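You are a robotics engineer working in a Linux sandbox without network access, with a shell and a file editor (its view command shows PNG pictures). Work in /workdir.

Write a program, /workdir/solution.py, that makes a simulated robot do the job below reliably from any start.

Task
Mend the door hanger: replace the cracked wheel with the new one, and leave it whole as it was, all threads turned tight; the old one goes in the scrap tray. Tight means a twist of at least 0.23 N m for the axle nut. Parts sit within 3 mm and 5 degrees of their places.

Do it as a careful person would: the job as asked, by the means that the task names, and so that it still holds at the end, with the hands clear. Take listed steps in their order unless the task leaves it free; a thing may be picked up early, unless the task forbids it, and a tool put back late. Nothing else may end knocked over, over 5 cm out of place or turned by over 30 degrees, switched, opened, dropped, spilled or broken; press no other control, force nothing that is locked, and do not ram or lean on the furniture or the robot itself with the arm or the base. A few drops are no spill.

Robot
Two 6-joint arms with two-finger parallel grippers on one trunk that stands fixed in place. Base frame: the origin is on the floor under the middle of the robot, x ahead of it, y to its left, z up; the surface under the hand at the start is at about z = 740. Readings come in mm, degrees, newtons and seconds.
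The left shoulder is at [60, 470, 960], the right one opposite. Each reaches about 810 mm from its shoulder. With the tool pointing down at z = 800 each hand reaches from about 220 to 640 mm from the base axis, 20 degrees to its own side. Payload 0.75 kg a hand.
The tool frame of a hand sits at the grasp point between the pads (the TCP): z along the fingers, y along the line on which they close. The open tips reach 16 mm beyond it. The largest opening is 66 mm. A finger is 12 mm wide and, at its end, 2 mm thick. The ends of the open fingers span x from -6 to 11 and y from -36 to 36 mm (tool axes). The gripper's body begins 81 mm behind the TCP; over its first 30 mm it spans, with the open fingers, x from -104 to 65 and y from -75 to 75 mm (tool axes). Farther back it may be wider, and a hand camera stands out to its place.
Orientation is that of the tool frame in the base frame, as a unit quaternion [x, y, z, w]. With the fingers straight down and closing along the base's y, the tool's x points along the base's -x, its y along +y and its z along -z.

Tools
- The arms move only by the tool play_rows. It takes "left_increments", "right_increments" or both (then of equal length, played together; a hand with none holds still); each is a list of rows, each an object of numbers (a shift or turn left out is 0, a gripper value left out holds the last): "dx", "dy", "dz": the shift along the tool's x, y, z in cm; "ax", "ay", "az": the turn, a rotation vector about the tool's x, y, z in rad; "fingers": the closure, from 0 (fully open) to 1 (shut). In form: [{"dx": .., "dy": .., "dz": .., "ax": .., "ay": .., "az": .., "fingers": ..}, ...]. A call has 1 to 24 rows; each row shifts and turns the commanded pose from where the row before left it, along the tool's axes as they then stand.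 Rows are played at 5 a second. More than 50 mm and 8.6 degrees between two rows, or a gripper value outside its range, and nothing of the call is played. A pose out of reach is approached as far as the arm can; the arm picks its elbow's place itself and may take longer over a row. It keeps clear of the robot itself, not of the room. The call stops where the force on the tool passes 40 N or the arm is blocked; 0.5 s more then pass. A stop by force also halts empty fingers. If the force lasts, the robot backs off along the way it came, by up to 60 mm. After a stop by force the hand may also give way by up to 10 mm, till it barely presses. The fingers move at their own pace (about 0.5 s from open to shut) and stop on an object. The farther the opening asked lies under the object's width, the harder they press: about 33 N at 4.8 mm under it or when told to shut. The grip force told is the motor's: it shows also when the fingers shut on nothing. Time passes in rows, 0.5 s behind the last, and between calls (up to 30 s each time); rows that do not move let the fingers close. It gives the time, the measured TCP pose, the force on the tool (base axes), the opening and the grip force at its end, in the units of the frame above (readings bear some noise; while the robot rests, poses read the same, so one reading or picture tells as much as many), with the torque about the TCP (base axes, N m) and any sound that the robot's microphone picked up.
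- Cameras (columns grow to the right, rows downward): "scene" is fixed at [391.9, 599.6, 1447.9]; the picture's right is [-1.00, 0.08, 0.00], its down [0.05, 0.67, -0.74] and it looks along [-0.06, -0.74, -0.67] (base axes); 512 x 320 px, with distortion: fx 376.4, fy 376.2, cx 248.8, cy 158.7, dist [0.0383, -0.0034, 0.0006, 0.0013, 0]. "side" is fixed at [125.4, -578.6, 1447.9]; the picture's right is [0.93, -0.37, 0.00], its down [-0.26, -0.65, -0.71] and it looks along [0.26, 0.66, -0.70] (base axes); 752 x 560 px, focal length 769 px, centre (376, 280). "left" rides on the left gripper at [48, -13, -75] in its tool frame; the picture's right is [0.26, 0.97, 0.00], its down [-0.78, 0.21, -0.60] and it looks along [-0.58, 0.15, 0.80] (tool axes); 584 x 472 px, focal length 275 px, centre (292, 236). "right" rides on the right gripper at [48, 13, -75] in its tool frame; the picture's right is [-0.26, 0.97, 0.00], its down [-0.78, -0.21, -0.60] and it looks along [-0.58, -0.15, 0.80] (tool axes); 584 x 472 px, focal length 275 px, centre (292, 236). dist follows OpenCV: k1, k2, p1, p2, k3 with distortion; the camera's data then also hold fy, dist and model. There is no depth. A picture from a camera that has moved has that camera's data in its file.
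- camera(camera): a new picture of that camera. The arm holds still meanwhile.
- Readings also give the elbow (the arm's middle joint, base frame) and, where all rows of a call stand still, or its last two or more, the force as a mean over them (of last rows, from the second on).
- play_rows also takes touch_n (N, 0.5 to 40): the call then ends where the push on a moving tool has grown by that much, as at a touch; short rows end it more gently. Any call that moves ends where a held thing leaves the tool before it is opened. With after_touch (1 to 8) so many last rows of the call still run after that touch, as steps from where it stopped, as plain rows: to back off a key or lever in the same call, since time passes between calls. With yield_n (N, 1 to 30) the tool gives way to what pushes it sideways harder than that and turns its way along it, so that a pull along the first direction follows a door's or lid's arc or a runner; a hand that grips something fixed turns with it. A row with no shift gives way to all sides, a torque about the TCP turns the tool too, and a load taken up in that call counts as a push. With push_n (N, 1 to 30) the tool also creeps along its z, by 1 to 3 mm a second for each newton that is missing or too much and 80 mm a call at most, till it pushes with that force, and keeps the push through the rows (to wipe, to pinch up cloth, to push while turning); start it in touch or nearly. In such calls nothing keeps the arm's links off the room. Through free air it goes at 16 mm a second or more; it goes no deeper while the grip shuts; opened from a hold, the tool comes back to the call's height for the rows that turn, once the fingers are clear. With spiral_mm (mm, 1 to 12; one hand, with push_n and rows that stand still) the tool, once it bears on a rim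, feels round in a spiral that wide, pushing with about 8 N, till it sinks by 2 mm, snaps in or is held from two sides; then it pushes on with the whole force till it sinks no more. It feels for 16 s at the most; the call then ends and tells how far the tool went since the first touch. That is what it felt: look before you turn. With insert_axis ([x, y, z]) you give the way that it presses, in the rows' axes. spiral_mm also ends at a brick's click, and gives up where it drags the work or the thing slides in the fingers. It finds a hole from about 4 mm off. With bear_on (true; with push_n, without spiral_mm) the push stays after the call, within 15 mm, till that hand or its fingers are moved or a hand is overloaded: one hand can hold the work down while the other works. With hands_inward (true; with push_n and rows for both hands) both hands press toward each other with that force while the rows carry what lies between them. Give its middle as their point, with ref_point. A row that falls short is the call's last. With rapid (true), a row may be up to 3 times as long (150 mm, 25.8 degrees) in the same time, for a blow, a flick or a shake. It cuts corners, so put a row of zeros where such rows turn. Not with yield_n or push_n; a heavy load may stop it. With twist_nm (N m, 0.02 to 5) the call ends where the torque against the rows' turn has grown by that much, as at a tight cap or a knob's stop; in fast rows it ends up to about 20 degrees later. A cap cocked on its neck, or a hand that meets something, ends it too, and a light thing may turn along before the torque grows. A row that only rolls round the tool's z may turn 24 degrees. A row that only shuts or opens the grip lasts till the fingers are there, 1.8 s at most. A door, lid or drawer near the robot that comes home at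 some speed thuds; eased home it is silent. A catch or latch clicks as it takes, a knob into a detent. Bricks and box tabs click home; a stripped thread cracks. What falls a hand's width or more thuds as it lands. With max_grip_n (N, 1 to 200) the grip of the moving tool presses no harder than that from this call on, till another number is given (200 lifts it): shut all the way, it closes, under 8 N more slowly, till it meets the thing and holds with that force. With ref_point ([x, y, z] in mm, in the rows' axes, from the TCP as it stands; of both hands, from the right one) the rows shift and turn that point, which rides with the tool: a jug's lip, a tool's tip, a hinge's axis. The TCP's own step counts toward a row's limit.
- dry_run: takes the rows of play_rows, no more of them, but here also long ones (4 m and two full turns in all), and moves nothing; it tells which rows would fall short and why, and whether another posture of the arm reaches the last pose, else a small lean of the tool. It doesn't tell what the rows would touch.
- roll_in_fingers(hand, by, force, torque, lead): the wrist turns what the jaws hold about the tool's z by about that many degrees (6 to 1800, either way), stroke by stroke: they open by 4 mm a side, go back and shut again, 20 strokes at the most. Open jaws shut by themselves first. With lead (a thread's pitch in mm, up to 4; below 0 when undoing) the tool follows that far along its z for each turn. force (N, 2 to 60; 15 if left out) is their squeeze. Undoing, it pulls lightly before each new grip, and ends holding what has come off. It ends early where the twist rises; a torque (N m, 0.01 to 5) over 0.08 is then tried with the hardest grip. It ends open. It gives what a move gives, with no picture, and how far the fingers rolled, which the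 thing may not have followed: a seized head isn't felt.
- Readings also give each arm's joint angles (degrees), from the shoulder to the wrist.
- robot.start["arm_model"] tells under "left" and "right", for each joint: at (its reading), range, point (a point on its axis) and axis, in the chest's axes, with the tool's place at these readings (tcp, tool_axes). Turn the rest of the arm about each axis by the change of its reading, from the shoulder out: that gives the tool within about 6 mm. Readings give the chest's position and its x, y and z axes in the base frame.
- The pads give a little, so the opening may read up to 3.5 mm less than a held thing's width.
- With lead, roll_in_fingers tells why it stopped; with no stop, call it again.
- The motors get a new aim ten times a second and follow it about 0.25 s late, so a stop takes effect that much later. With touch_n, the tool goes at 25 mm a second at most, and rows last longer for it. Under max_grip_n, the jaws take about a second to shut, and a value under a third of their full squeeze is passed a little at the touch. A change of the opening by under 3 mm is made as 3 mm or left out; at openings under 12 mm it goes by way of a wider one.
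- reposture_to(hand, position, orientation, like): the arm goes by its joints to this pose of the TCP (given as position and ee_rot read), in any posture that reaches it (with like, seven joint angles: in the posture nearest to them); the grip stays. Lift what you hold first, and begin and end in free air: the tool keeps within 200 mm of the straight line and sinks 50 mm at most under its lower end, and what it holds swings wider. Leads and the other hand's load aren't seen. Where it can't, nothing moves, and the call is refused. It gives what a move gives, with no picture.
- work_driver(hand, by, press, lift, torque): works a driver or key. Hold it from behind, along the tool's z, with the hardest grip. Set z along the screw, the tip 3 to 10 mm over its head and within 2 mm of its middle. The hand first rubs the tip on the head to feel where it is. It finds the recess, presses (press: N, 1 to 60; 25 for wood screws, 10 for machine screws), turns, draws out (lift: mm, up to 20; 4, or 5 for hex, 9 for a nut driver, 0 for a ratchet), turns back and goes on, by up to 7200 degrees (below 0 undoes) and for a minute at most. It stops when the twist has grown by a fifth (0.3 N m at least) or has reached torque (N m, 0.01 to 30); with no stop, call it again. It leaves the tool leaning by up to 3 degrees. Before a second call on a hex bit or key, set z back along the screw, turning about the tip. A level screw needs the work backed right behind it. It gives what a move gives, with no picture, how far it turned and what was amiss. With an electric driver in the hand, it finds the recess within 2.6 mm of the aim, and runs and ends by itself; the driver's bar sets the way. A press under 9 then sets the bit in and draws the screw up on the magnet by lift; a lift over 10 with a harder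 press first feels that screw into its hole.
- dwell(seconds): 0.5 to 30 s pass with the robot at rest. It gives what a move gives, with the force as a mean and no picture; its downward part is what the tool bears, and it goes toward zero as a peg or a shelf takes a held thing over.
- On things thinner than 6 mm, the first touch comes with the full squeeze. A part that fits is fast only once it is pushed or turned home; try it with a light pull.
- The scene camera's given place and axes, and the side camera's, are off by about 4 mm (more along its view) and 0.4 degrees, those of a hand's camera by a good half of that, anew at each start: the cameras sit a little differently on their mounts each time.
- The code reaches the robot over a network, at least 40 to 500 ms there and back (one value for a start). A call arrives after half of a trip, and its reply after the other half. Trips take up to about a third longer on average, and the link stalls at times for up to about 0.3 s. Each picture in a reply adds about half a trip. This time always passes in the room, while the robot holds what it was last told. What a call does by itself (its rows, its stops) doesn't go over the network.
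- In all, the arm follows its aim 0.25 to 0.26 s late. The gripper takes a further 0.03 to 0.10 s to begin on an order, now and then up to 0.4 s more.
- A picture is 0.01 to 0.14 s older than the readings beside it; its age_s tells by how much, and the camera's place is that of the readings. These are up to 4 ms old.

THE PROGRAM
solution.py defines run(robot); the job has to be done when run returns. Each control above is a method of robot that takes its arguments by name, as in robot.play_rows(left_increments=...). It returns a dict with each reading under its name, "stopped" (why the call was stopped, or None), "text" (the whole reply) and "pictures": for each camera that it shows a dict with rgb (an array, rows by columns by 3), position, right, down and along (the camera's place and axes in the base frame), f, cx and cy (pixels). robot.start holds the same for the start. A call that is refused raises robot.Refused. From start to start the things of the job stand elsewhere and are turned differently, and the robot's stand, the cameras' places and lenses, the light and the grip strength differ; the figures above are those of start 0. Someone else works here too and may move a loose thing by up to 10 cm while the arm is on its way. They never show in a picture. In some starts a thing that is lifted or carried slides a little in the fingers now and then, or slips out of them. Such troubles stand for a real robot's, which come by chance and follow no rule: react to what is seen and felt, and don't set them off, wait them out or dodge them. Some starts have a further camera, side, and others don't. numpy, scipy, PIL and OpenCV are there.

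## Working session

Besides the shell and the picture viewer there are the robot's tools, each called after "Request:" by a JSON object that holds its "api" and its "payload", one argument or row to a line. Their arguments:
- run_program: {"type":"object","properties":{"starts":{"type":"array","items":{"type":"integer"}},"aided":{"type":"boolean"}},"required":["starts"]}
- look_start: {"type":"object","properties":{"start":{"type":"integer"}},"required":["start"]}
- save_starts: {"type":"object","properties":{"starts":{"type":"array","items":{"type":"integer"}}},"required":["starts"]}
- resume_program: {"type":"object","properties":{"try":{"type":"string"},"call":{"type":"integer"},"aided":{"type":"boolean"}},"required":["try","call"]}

Start 0 reads:
time_s: 0.0
left_position: [341.1, 95.6, 981.5]
left_ee_rot: [0.001, 1.0, 0.005, -0.003]
left_wrist_force: [0.4, 0.4, 0.3]
left_wrist_torque: [-0.04, -0.02, -0.01]
left_grip_width: 66.0
left_gripper_force: 0.1
left_joint angles: [53.1, 23.1, 0.0, 72.9, 0.0, 84.8, 53.0]
left_elbow: [164.0, 331.9, 1213.0]
right_position: [308.4, -174.7, 1099.3]
right_ee_rot: [-0.001, 1.0, -0.004, -0.003]
right_wrist_force: [-0.2, 0.1, 0.7]
right_wrist_torque: [0.01, 0.02, -0.01]
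right_grip_width: 66.0
right_gripper_force: 0.1
right_joint angles: [50.0, 6.3, 0.0, 74.7, -0.1, 99.7, 49.8]
right_elbow: [119.0, -399.9, 1251.9]
chest position: [0.0, -0.2, 960.3]
chest axes: [[1.0, 0.0, 0.0], [0.0, 1.0, 0.0], [0.0, 0.0, 1.0]]
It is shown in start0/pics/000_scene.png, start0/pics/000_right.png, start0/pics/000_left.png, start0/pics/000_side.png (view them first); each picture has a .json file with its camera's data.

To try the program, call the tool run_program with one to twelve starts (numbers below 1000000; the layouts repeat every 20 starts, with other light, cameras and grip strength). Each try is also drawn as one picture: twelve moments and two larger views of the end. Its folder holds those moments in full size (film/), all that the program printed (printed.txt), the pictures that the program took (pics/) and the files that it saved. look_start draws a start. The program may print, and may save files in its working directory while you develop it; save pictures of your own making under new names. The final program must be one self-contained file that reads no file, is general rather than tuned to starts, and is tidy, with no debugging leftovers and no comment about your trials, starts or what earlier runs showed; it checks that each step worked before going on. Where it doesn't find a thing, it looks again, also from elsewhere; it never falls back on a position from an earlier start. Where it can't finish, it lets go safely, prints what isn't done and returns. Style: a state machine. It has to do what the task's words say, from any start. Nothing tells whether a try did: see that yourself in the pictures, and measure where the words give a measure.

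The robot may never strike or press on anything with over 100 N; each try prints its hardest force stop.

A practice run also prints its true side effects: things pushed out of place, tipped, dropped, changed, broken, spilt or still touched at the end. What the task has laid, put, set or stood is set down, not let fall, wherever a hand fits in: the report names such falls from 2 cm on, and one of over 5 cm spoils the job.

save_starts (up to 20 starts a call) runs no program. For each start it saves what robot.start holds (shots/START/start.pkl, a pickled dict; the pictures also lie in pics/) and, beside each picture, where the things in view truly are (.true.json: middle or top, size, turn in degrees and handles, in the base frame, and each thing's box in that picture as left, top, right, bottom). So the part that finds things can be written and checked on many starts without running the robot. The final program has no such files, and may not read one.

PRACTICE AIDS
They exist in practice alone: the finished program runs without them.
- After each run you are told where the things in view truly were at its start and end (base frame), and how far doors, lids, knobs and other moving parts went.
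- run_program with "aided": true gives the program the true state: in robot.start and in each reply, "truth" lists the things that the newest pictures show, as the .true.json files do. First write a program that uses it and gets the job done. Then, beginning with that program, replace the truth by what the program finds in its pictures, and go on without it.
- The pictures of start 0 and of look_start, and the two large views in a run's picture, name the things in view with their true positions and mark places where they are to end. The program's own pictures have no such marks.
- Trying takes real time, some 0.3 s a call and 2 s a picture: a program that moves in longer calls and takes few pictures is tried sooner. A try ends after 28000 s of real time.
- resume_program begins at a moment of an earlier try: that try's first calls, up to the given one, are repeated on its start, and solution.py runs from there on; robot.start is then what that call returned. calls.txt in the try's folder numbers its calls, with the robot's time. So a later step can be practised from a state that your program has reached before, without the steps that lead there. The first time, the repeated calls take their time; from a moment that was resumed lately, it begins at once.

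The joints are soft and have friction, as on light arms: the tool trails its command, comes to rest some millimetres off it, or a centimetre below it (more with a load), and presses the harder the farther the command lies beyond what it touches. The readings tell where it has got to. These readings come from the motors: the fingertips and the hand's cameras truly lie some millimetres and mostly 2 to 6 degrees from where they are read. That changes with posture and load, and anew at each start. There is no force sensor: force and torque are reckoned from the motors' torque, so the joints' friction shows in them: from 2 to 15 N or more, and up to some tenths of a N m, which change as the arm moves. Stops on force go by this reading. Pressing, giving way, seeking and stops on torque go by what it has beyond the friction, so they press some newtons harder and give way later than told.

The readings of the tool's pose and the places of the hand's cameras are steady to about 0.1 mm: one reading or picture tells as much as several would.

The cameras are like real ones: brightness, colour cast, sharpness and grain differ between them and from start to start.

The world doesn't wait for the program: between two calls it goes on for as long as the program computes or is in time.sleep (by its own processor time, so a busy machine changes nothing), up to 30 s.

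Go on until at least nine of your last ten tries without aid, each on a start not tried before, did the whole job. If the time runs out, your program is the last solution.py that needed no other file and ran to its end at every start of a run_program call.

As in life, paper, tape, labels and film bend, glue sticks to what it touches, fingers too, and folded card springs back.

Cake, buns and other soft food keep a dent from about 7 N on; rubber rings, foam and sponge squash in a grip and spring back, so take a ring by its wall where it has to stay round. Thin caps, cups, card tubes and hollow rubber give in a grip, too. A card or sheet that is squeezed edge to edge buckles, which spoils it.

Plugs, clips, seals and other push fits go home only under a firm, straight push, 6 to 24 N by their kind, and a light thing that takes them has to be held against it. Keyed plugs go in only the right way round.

```bash
cd /workdir; ls -laR . | head -50; cat start0/pics/*.json; nproc; free -g; python3 -c "import cv2, scipy, numpy; print(cv2.__version__, scipy.__version__, numpy.__version__)"
```

```text
.:
total 16
drwxr-xr-x  4 agent agent 4096 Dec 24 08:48 .
drwxr-xr-x 22 root  root  4096 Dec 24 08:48 ..
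drwxr-xr-x  2 agent agent 4096 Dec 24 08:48 pics
drwxr-xr-x  3 agent agent 4096 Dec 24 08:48 start0

./pics:
total 8
drwxr-xr-x 2 agent agent 4096 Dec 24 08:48 .
drwxr-xr-x 4 agent agent 4096 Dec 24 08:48 ..

./start0:
total 12
drwxr-xr-x 3 agent agent 4096 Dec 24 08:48 .
drwxr-xr-x 4 agent agent 4096 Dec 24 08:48 ..
drwxr-xr-x 2 agent agent 4096 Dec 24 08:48 pics

./start0/pics:
total 1532
drwxr-xr-x 2 agent agent   4096 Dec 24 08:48 .
drwxr-xr-x 3 agent agent   4096 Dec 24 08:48 ..
-rw-r--r-- 1 agent agent    193 Jan  1  1970 000_left.json
-rw-r--r-- 1 agent agent 365070 Jan  1  1970 000_left.png
-rw-r--r-- 1 agent agent    197 Jan  1  1970 000_right.json
-rw-r--r-- 1 agent agent 365657 Jan  1  1970 000_right.png
-rw-r--r-- 1 agent agent    271 Jan  1  1970 000_scene.json
-rw-r--r-- 1 agent agent 247803 Jan  1  1970 000_scene.png
-rw-r--r-- 1 agent agent    196 Jan  1  1970 000_side.json
-rw-r--r-- 1 agent agent 556415 Jan  1  1970 000_side.png
{"position": [294.1, 82.2, 1055.7], "right": [-0.2543, 0.967, 0.0133], "down": [0.7802, 0.1971, 0.5936], "along": [0.5715, 0.1613, -0.8047], "f": 274.7, "cx": 292.0, "cy": 236.0, "age_s": 0.02}{"position": [261.6, -162.5, 1174.4], "right": [0.2548, 0.967, -0.0093], "down": [0.7794, -0.1997, 0.594], "along": [0.5725, -0.1586, -0.8044], "f": 274.7, "cx": 292.0, "cy": 236.0, "age_s": 0.046}{"position": [391.9, 599.6, 1447.9], "right": [-0.997, 0.078, 0.0], "down": [0.0521, 0.6661, -0.744], "along": [-0.0581, -0.7417, -0.6682], "f": 376.4, "cx": 248.8, "cy": 158.7, "fy": 376.2, "dist": [0.0383, -0.0034, 0.0006, 0.0013, 0], "model": "radial", "age_s": 0.067}{"position": [125.4, -578.6, 1447.9], "right": [0.9282, -0.372, 0.0], "down": [-0.2614, -0.6522, -0.7116], "along": [0.2647, 0.6605, -0.7026], "f": 769.3, "cx": 376.0, "cy": 280.0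, "age_s": 0.087}2
               total        used        free      shared  buff/cache   available
Mem:               3           0           3           0           0           3
Swap:              0           0           0
4.12.0 1.16.1 2.3.5
```

View /workdir/start0/pics/000_scene.png

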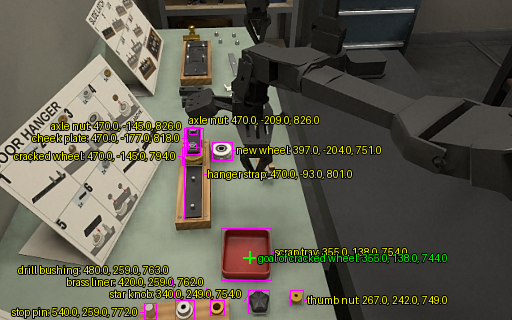

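View /workdir/start0/pics/000_side.png

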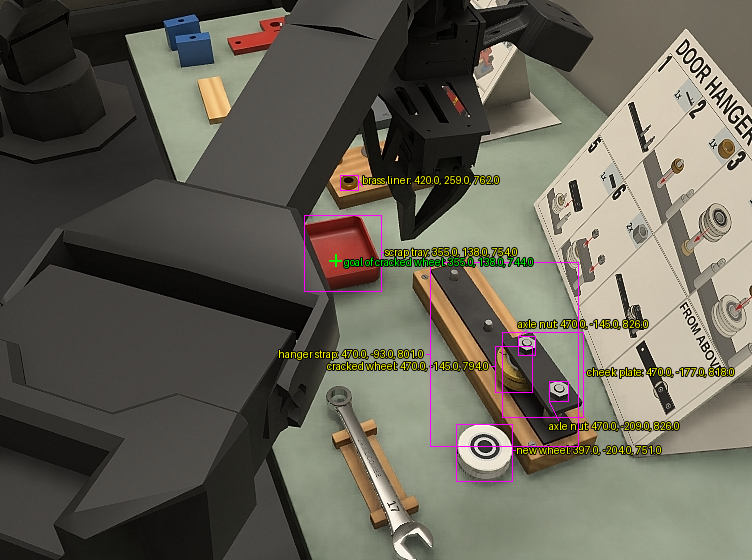

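View /workdir/start0/pics/000_left.png

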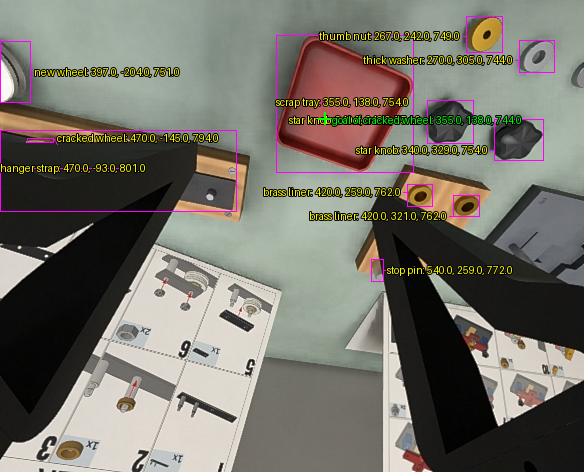

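View /workdir/start0/pics/000_right.png

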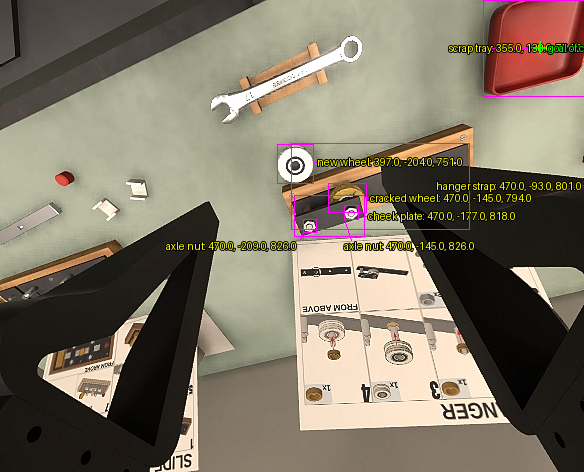

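Request:
{"api": "save_starts", "payload": {
  "starts": [0,1,2,3,4,5,6,7,8,9,10,11,12,13,14,15,16,17,18,19]
}}

```text
shots/0: start.pkl, pics/000_scene.true.json, pics/000_right.true.json, pics/000_left.true.json, pics/000_side.true.json
shots/1: start.pkl, pics/000_scene.true.json, pics/000_right.true.json, pics/000_left.true.json, pics/000_side.true.json
shots/2: start.pkl, pics/000_scene.true.json, pics/000_right.true.json, pics/000_left.true.json, pics/000_side.true.json
shots/3: start.pkl, pics/000_scene.true.json, pics/000_right.true.json, pics/000_left.true.json, pics/000_side.true.json
shots/4: start.pkl, pics/000_scene.true.json, pics/000_right.true.json, pics/000_left.true.json, pics/000_side.true.json
shots/5: start.pkl, pics/000_scene.true.json, pics/000_right.true.json, pics/000_left.true.json, pics/000_side.true.json
shots/6: start.pkl, pics/000_scene.true.json, pics/000_right.true.json, pics/000_left.true.json, pics/000_side.true.json
shots/7: start.pkl, pics/000_scene.true.json, pics/000_right.true.json, pics/000_left.true.json, pics/000_side.true.json
shots/8: start.pkl, pics/000_scene.true.json, pics/000_right.true.json, pics/000_left.true.json, pics/000_side.true.json
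shots/9: start.pkl, pics/000_scene.true.json, pics/000_right.true.json, pics/000_left.true.json, pics/000_side.true.json
shots/10: start.pkl, pics/000_scene.true.json, pics/000_right.true.json, pics/000_left.true.json, pics/000_side.true.json
shots/11: start.pkl, pics/000_scene.true.json, pics/000_right.true.json, pics/000_left.true.json, pics/000_side.true.json
shots/12: start.pkl, pics/000_scene.true.json, pics/000_right.true.json, pics/000_left.true.json, pics/000_side.true.json
shots/13: start.pkl, pics/000_scene.true.json, pics/000_right.true.json, pics/000_left.true.json, pics/000_side.true.json
shots/14: start.pkl, pics/000_scene.true.json, pics/000_right.true.json, pics/000_left.true.json, pics/000_side.true.json
shots/15: start.pkl, pics/000_scene.true.json, pics/000_right.true.json, pics/000_left.true.json, pics/000_side.true.json
shots/16: start.pkl, pics/000_scene.true.json, pics/000_right.true.json, pics/000_left.true.json, pics/000_side.true.json
shots/17: start.pkl, pics/000_scene.true.json, pics/000_right.true.json, pics/000_left.true.json, pics/000_side.true.json
shots/18: start.pkl, pics/000_scene.true.json, pics/000_right.true.json, pics/000_left.true.json, pics/000_side.true.json
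shots/19: start.pkl, pics/000_scene.true.json, pics/000_right.true.json, pics/000_left.true.json, pics/000_side.true.json
```

```bash
cd /workdir; ls -R shots/0; cat shots/0/pics/000_scene.true.json; echo; cat shots/0/pics/000_right.true.json; python3 -c "
import pickle
d=pickle.load(open('shots/0/start.pkl','rb'))
for k,v in d.items():
    if k=='pictures':
        for c,p in v.items(): print(c,{kk:(vv.shape if kk=='rgb' else vv) for kk,vv in p.items()})
    else: print(k,':',v)
"
```

```text
shots/0:
pics
start.pkl

shots/0/pics:
000_left.json
000_left.png
000_left.true.json
000_right.json
000_right.png
000_right.true.json
000_scene.json
000_scene.png
000_scene.true.json
000_side.json
000_side.png
000_side.true.json
{"time_s": 0.0, "things": [{"name": "new wheel", "centre": [397.0, -204.0, 751.0], "size": [56.0, 56.0, 22.0], "yaw": 19.0, "tilt": 0, "foot_top_z": [740.0, 762.0], "box": [212, 142, 232, 160]}, {"name": "cheek plate", "centre": [470.0, -177.0, 818.0], "size": [100.0, 36.0, 8.0], "yaw": -90.0, "tilt": 0, "foot_top_z": [814.0, 822.0], "box": [186, 127, 200, 154]}, {"name": "axle nut", "centre": [470.0, -145.0, 826.0], "size": [17.0, 20.0, 8.0], "yaw": -90.0, "tilt": 0, "foot_top_z": [822.0, 830.0], "box": [188, 143, 196, 149]}, {"name": "axle nut", "centre": [470.0, -209.0, 826.0], "size": [17.0, 20.0, 8.0], "yaw": -90.0, "tilt": 0, "foot_top_z": [822.0, 830.0], "box": [189, 127, 197, 134]}, {"name": "cracked wheel", "centre": [470.0, -145.0, 794.0], "size": [56.0, 56.0, 22.0], "yaw": -90.0, "tilt": 0, "foot_top_z": [783.0, 805.0], "box": [182, 147, 205, 165]}, {"name": "scrap", "top": [355.0, 138.0, 744.0], "size": [104.0, 94.0], "yaw": -96.0}, {"name": "scrap tray", "centre": [355.0, 138.0, 754.0], "size": [110.0, 100.0, 28.0], "yaw": -96.0, "tilt": 0, "foot_top_z":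 [740.0, 768.0], "box": [221, 228, 271, 280]}, {"name": "star knob", "centre": [340.0, 249.0, 754.0], "size": [41.0, 39.0, 28.0], "yaw": 0.0, "tilt": 0, "foot_top_z": [740.0, 768.0], "box": [248, 290, 269, 313]}, {"name": "thumb nut", "centre": [267.0, 242.0, 749.0], "size": [25.0, 24.0, 18.0], "yaw": 0.0, "tilt": 0, "foot_top_z": [740.0, 758.0], "box": [290, 290, 303, 305]}, {"name": "brass liner", "centre": [420.0, 259.0, 762.0], "size": [26.0, 25.0, 20.0], "yaw": 0.0, "tilt": 0, "foot_top_z": [752.0, 772.0], "box": [210, 300, 224, 315]}, {"name": "drill bushing", "centre": [480.0, 259.0, 763.0], "size": [32.0, 30.0, 37.0], "yaw": 0.0, "tilt": 0, "foot_top_z": [745.0, 782.0], "box": [175, 300, 194, 320]}, {"name": "hanger strap", "centre": [470.0, -93.0, 801.0], "size": [275.0, 40.0, 61.0], "yaw": -90.0, "tilt": 0, "foot_top_z": [770.0, 831.0], "box": [184, 128, 203, 219]}, {"name": "brass liner", "centre": [420.0, 321.0, 762.0], "size": [26.0, 25.0, 20.0], "yaw": 0.0, "tilt": 0, "foot_top_z": [752.0, 772.0]}, {"name": "star knob", "centre": [340.0, 329.0, 754.0], "size": [41.0, 39.0, 28.0], "yaw": 0.0, "tilt": 0, "foot_top_z": [740.0, 768.0]}, {"name": "thick washer", "centre": [270.0, 305.0, 744.0], "size": [25.0, 24.0, 8.0], "yaw": 0.0, "tilt": 0, "foot_top_z": [740.0, 748.0]}, {"name": "stop pin", "centre": [540.0, 259.0, 772.0], "size": [16.0, 16.0, 40.0], "yaw": 0.0, "tilt": 0, "foot_top_z": [752.0, 792.0], "box": [144, 303, 156, 319]}]}
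{"time_s": 0.0, "things": [{"name": "new wheel", "centre": [397.0, -204.0, 751.0], "size": [56.0, 56.0, 22.0], "yaw": 19.0, "tilt": 0, "foot_top_z": [740.0, 762.0], "box": [277, 144, 313, 183]}, {"name": "cheek plate", "centre": [470.0, -177.0, 818.0], "size": [100.0, 36.0, 8.0], "yaw": -90.0, "tilt": 0, "foot_top_z": [814.0, 822.0], "box": [294, 195, 364, 236]}, {"name": "axle nut", "centre": [470.0, -145.0, 826.0], "size": [17.0, 20.0, 8.0], "yaw": -90.0, "tilt": 0, "foot_top_z": [822.0, 830.0], "box": [344, 205, 358, 219]}, {"name": "axle nut", "centre": [470.0, -209.0, 826.0], "size": [17.0, 20.0, 8.0], "yaw": -90.0, "tilt": 0, "foot_top_z": [822.0, 830.0], "box": [303, 219, 316, 232]}, {"name": "cracked wheel", "centre": [470.0, -145.0, 794.0], "size": [56.0, 56.0, 22.0], "yaw": -90.0, "tilt": 0, "foot_top_z": [783.0, 805.0], "box": [328, 183, 366, 212]}, {"name": "scrap", "top": [355.0, 138.0, 744.0], "size": [104.0, 94.0], "yaw": -96.0}, {"name": "scrap tray", "centre": [355.0, 138.0, 754.0], "size": [110.0, 100.0, 28.0], "yaw": -96.0, "tilt": 0, "foot_top_z": [740.0, 768.0], "box": [483, 0, 584, 96]}, {"name": "star knob", "centre": [340.0, 249.0, 754.0], "size": [41.0, 39.0, 28.0], "yaw": 0.0, "tilt": 0, "foot_top_z": [740.0, 768.0]}, {"name": "thumb nut", "centre": [267.0, 242.0, 749.0], "size": [25.0, 24.0, 18.0], "yaw": 0.0, "tilt": 0, "foot_top_z": [740.0, 758.0]}, {"name": "brass liner", "centre": [420.0, 259.0, 762.0], "size": [26.0, 25.0, 20.0], "yaw": 0.0, "tilt": 0, "foot_top_z": [752.0, 772.0]}, {"name": "drill bushing", "centre": [480.0, 259.0, 763.0], "size": [32.0, 30.0, 37.0], "yaw": 0.0, "tilt": 0, "foot_top_z": [745.0, 782.0]}, {"name": "hanger strap", "centre": [470.0, -93.0, 801.0], "size": [275.0, 40.0, 61.0], "yaw": -90.0, "tilt": 0, "foot_top_z":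 [770.0, 831.0], "box": [291, 143, 469, 229]}, {"name": "brass liner", "centre": [420.0, 321.0, 762.0], "size": [26.0, 25.0, 20.0], "yaw": 0.0, "tilt": 0, "foot_top_z": [752.0, 772.0]}, {"name": "star knob", "centre": [340.0, 329.0, 754.0], "size": [41.0, 39.0, 28.0], "yaw": 0.0, "tilt": 0, "foot_top_z": [740.0, 768.0]}, {"name": "thick washer", "centre": [270.0, 305.0, 744.0], "size": [25.0, 24.0, 8.0], "yaw": 0.0, "tilt": 0, "foot_top_z": [740.0, 748.0]}, {"name": "stop pin", "centre": [540.0, 259.0, 772.0], "size": [16.0, 16.0, 40.0], "yaw": 0.0, "tilt": 0, "foot_top_z": [752.0, 792.0]}]}stopped : None
text : time_s: 0.0
left_position: [341.1, 95.6, 981.5]
left_ee_rot: [0.001, 1.0, 0.005, -0.003]
left_wrist_force: [0.4, 0.4, 0.3]
left_wrist_torque: [-0.04, -0.02, -0.01]
left_grip_width: 66.0
left_gripper_force: 0.1
left_joint angles: [53.1, 23.1, 0.0, 72.9, 0.0, 84.8, 53.0]
left_elbow: [164.0, 331.9, 1213.0]
right_position: [308.4, -174.7, 1099.3]
right_ee_rot: [-0.001, 1.0, -0.004, -0.003]
right_wrist_force: [-0.2, 0.1, 0.7]
right_wrist_torque: [0.01, 0.02, -0.01]
right_grip_width: 66.0
right_gripper_force: 0.1
right_joint angles: [50.0, 6.3, 0.0, 74.7, -0.1, 99.7, 49.8]
right_elbow: [119.0, -399.9, 1251.9]
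chest position: [0.0, -0.2, 960.3]
chest axes: [[1.0, 0.0, 0.0], [0.0, 1.0, 0.0], [0.0, 0.0, 1.0]]
time_s : 0.0
left_position : [341.1, 95.6, 981.5]
left_ee_rot : [0.001, 1.0, 0.005, -0.003]
left_wrist_force : [0.4, 0.4, 0.3]
left_wrist_torque : [-0.04, -0.02, -0.01]
left_grip_width : 66.0
left_gripper_force : 0.1
left_joint angles : [53.1, 23.1, 0.0, 72.9, 0.0, 84.8, 53.0]
left_elbow : [164.0, 331.9, 1213.0]
right_position : [308.4, -174.7, 1099.3]
right_ee_rot : [-0.001, 1.0, -0.004, -0.003]
right_wrist_force : [-0.2, 0.1, 0.7]
right_wrist_torque : [0.01, 0.02, -0.01]
right_grip_width : 66.0
right_gripper_force : 0.1
right_joint angles : [50.0, 6.3, 0.0, 74.7, -0.1, 99.7, 49.8]
right_elbow : [119.0, -399.9, 1251.9]
chest position : [0.0, -0.2, 960.3]
chest axes : [[1.0, 0.0, 0.0], [0.0, 1.0, 0.0], [0.0, 0.0, 1.0]]
scene {'position': array([ 391.9,  599.6, 1447.9]), 'right': array([-0.997,  0.078,  0.   ]), 'down': array([ 0.0521,  0.6661, -0.744 ]), 'along': array([-0.0581, -0.7417, -0.6682]), 'f': 376.4, 'cx': 248.8, 'cy': 158.7, 'fy': 376.2, 'dist': array([ 0.0383, -0.0034,  0.0006,  0.0013,  0.    ]), 'model': 'radial', 'age_s': 0.067, 'rgb': (320, 512, 3)}
right {'position': array([ 261.6, -162.5, 1174.4]), 'right': array([ 0.2548,  0.967 , -0.0093]), 'down': array([ 0.7794, -0.1997,  0.594 ]), 'along': array([ 0.5725, -0.1586, -0.8044]), 'f': 274.7, 'cx': 292.0, 'cy': 236.0, 'age_s': 0.046, 'rgb': (472, 584, 3)}
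left {'position': array([ 294.1,   82.2, 1055.7]), 'right': array([-0.2543,  0.967 ,  0.0133]), 'down': array([0.7802, 0.1971, 0.5936]), 'along': array([ 0.5715,  0.1613, -0.8047]), 'f': 274.7, 'cx': 292.0, 'cy': 236.0, 'age_s': 0.02, 'rgb': (472, 584, 3)}
side {'position': array([ 125.4, -578.6, 1447.9]), 'right': array([ 0.9282, -0.372 ,  0.    ]), 'down': array([-0.2614, -0.6522, -0.7116]), 'along': array([ 0.2647,  0.6605, -0.7026]), 'f': 769.3, 'cx': 376.0, 'cy': 280.0, 'age_s': 0.087, 'rgb': (560, 752, 3)}
arm_model : {'left': {'at': [53.12, 23.11, 0.0, 72.9, -0.01, 84.77, 52.98], 'range': [[-175.0, 175.0], [-104.0, 70.0], [0.0, 0.0], [2.0, 178.0], [-175.0, 175.0], [-105.0, 126.0], [-175.0, 175.0]], 'point': [[60.0, 470.0, -48.0], [60.0, 470.0, 0.0], [60.0, 470.0, 0.0], [163.6, 332.0, 252.5], [282.9, 172.9, 231.6], [342.6, 93.4, 221.1], [341.8, 94.5, 116.4]], 'axis': [[0.0, 0.0, -1.0], [0.7998, 0.6002, 0.0], [0.0, 0.0, 0.0], [0.7998, 0.6002, 0.0], [-0.5969, 0.7955, 0.1047], [0.7999, 0.6002, 0.0002], [0.008, -0.011, 0.9999]], 'slides': [False, False, False, False, False, False, False], 'tcp': [341.1, 95.6, 21.4], 'tool_axes': [[-1.0, 0.0015, 0.0072], [0.0016, 0.9999, 0.011], [-0.0072, 0.011, -0.9999]]}, 'right': {'at': [49.97, 6.25, 0.0, 74.69, -0.05, 99.69, 49.84], 'range': [[-175.0, 175.0], [-104.0, 70.0], [0.0, 0.0], [2.0, 178.0], [-175.0, 175.0], [-105.0, 126.0], [-175.0, 175.0]], 'point': [[60.0, -470.0, -48.1], [60.0, -470.0, 0.0], [60.0, -470.0, 0.0], [119.1, -399.7, 291.7], [246.1, -248.4, 323.2], [309.6, -172.8, 339.0], [309.0, -173.8, 234.3]], 'axis': [[0.0, 0.0, 1.0], [-0.7657, 0.6432, 0.0], [0.0, 0.0, 0.0], [-0.7657, 0.6432, 0.0], [0.6352, 0.7562, 0.1575], [-0.7656, 0.6433, -0.0009], [-0.0064, -0.009, -0.9999]], 'slides': [False, False, False, False, False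, False, False], 'tcp': [308.4, -174.6, 139.3], 'tool_axes': [[-1.0, -0.0014, 0.0056], [-0.0014, 1.0, -0.009], [-0.0056, -0.009, -0.9999]]}}
```

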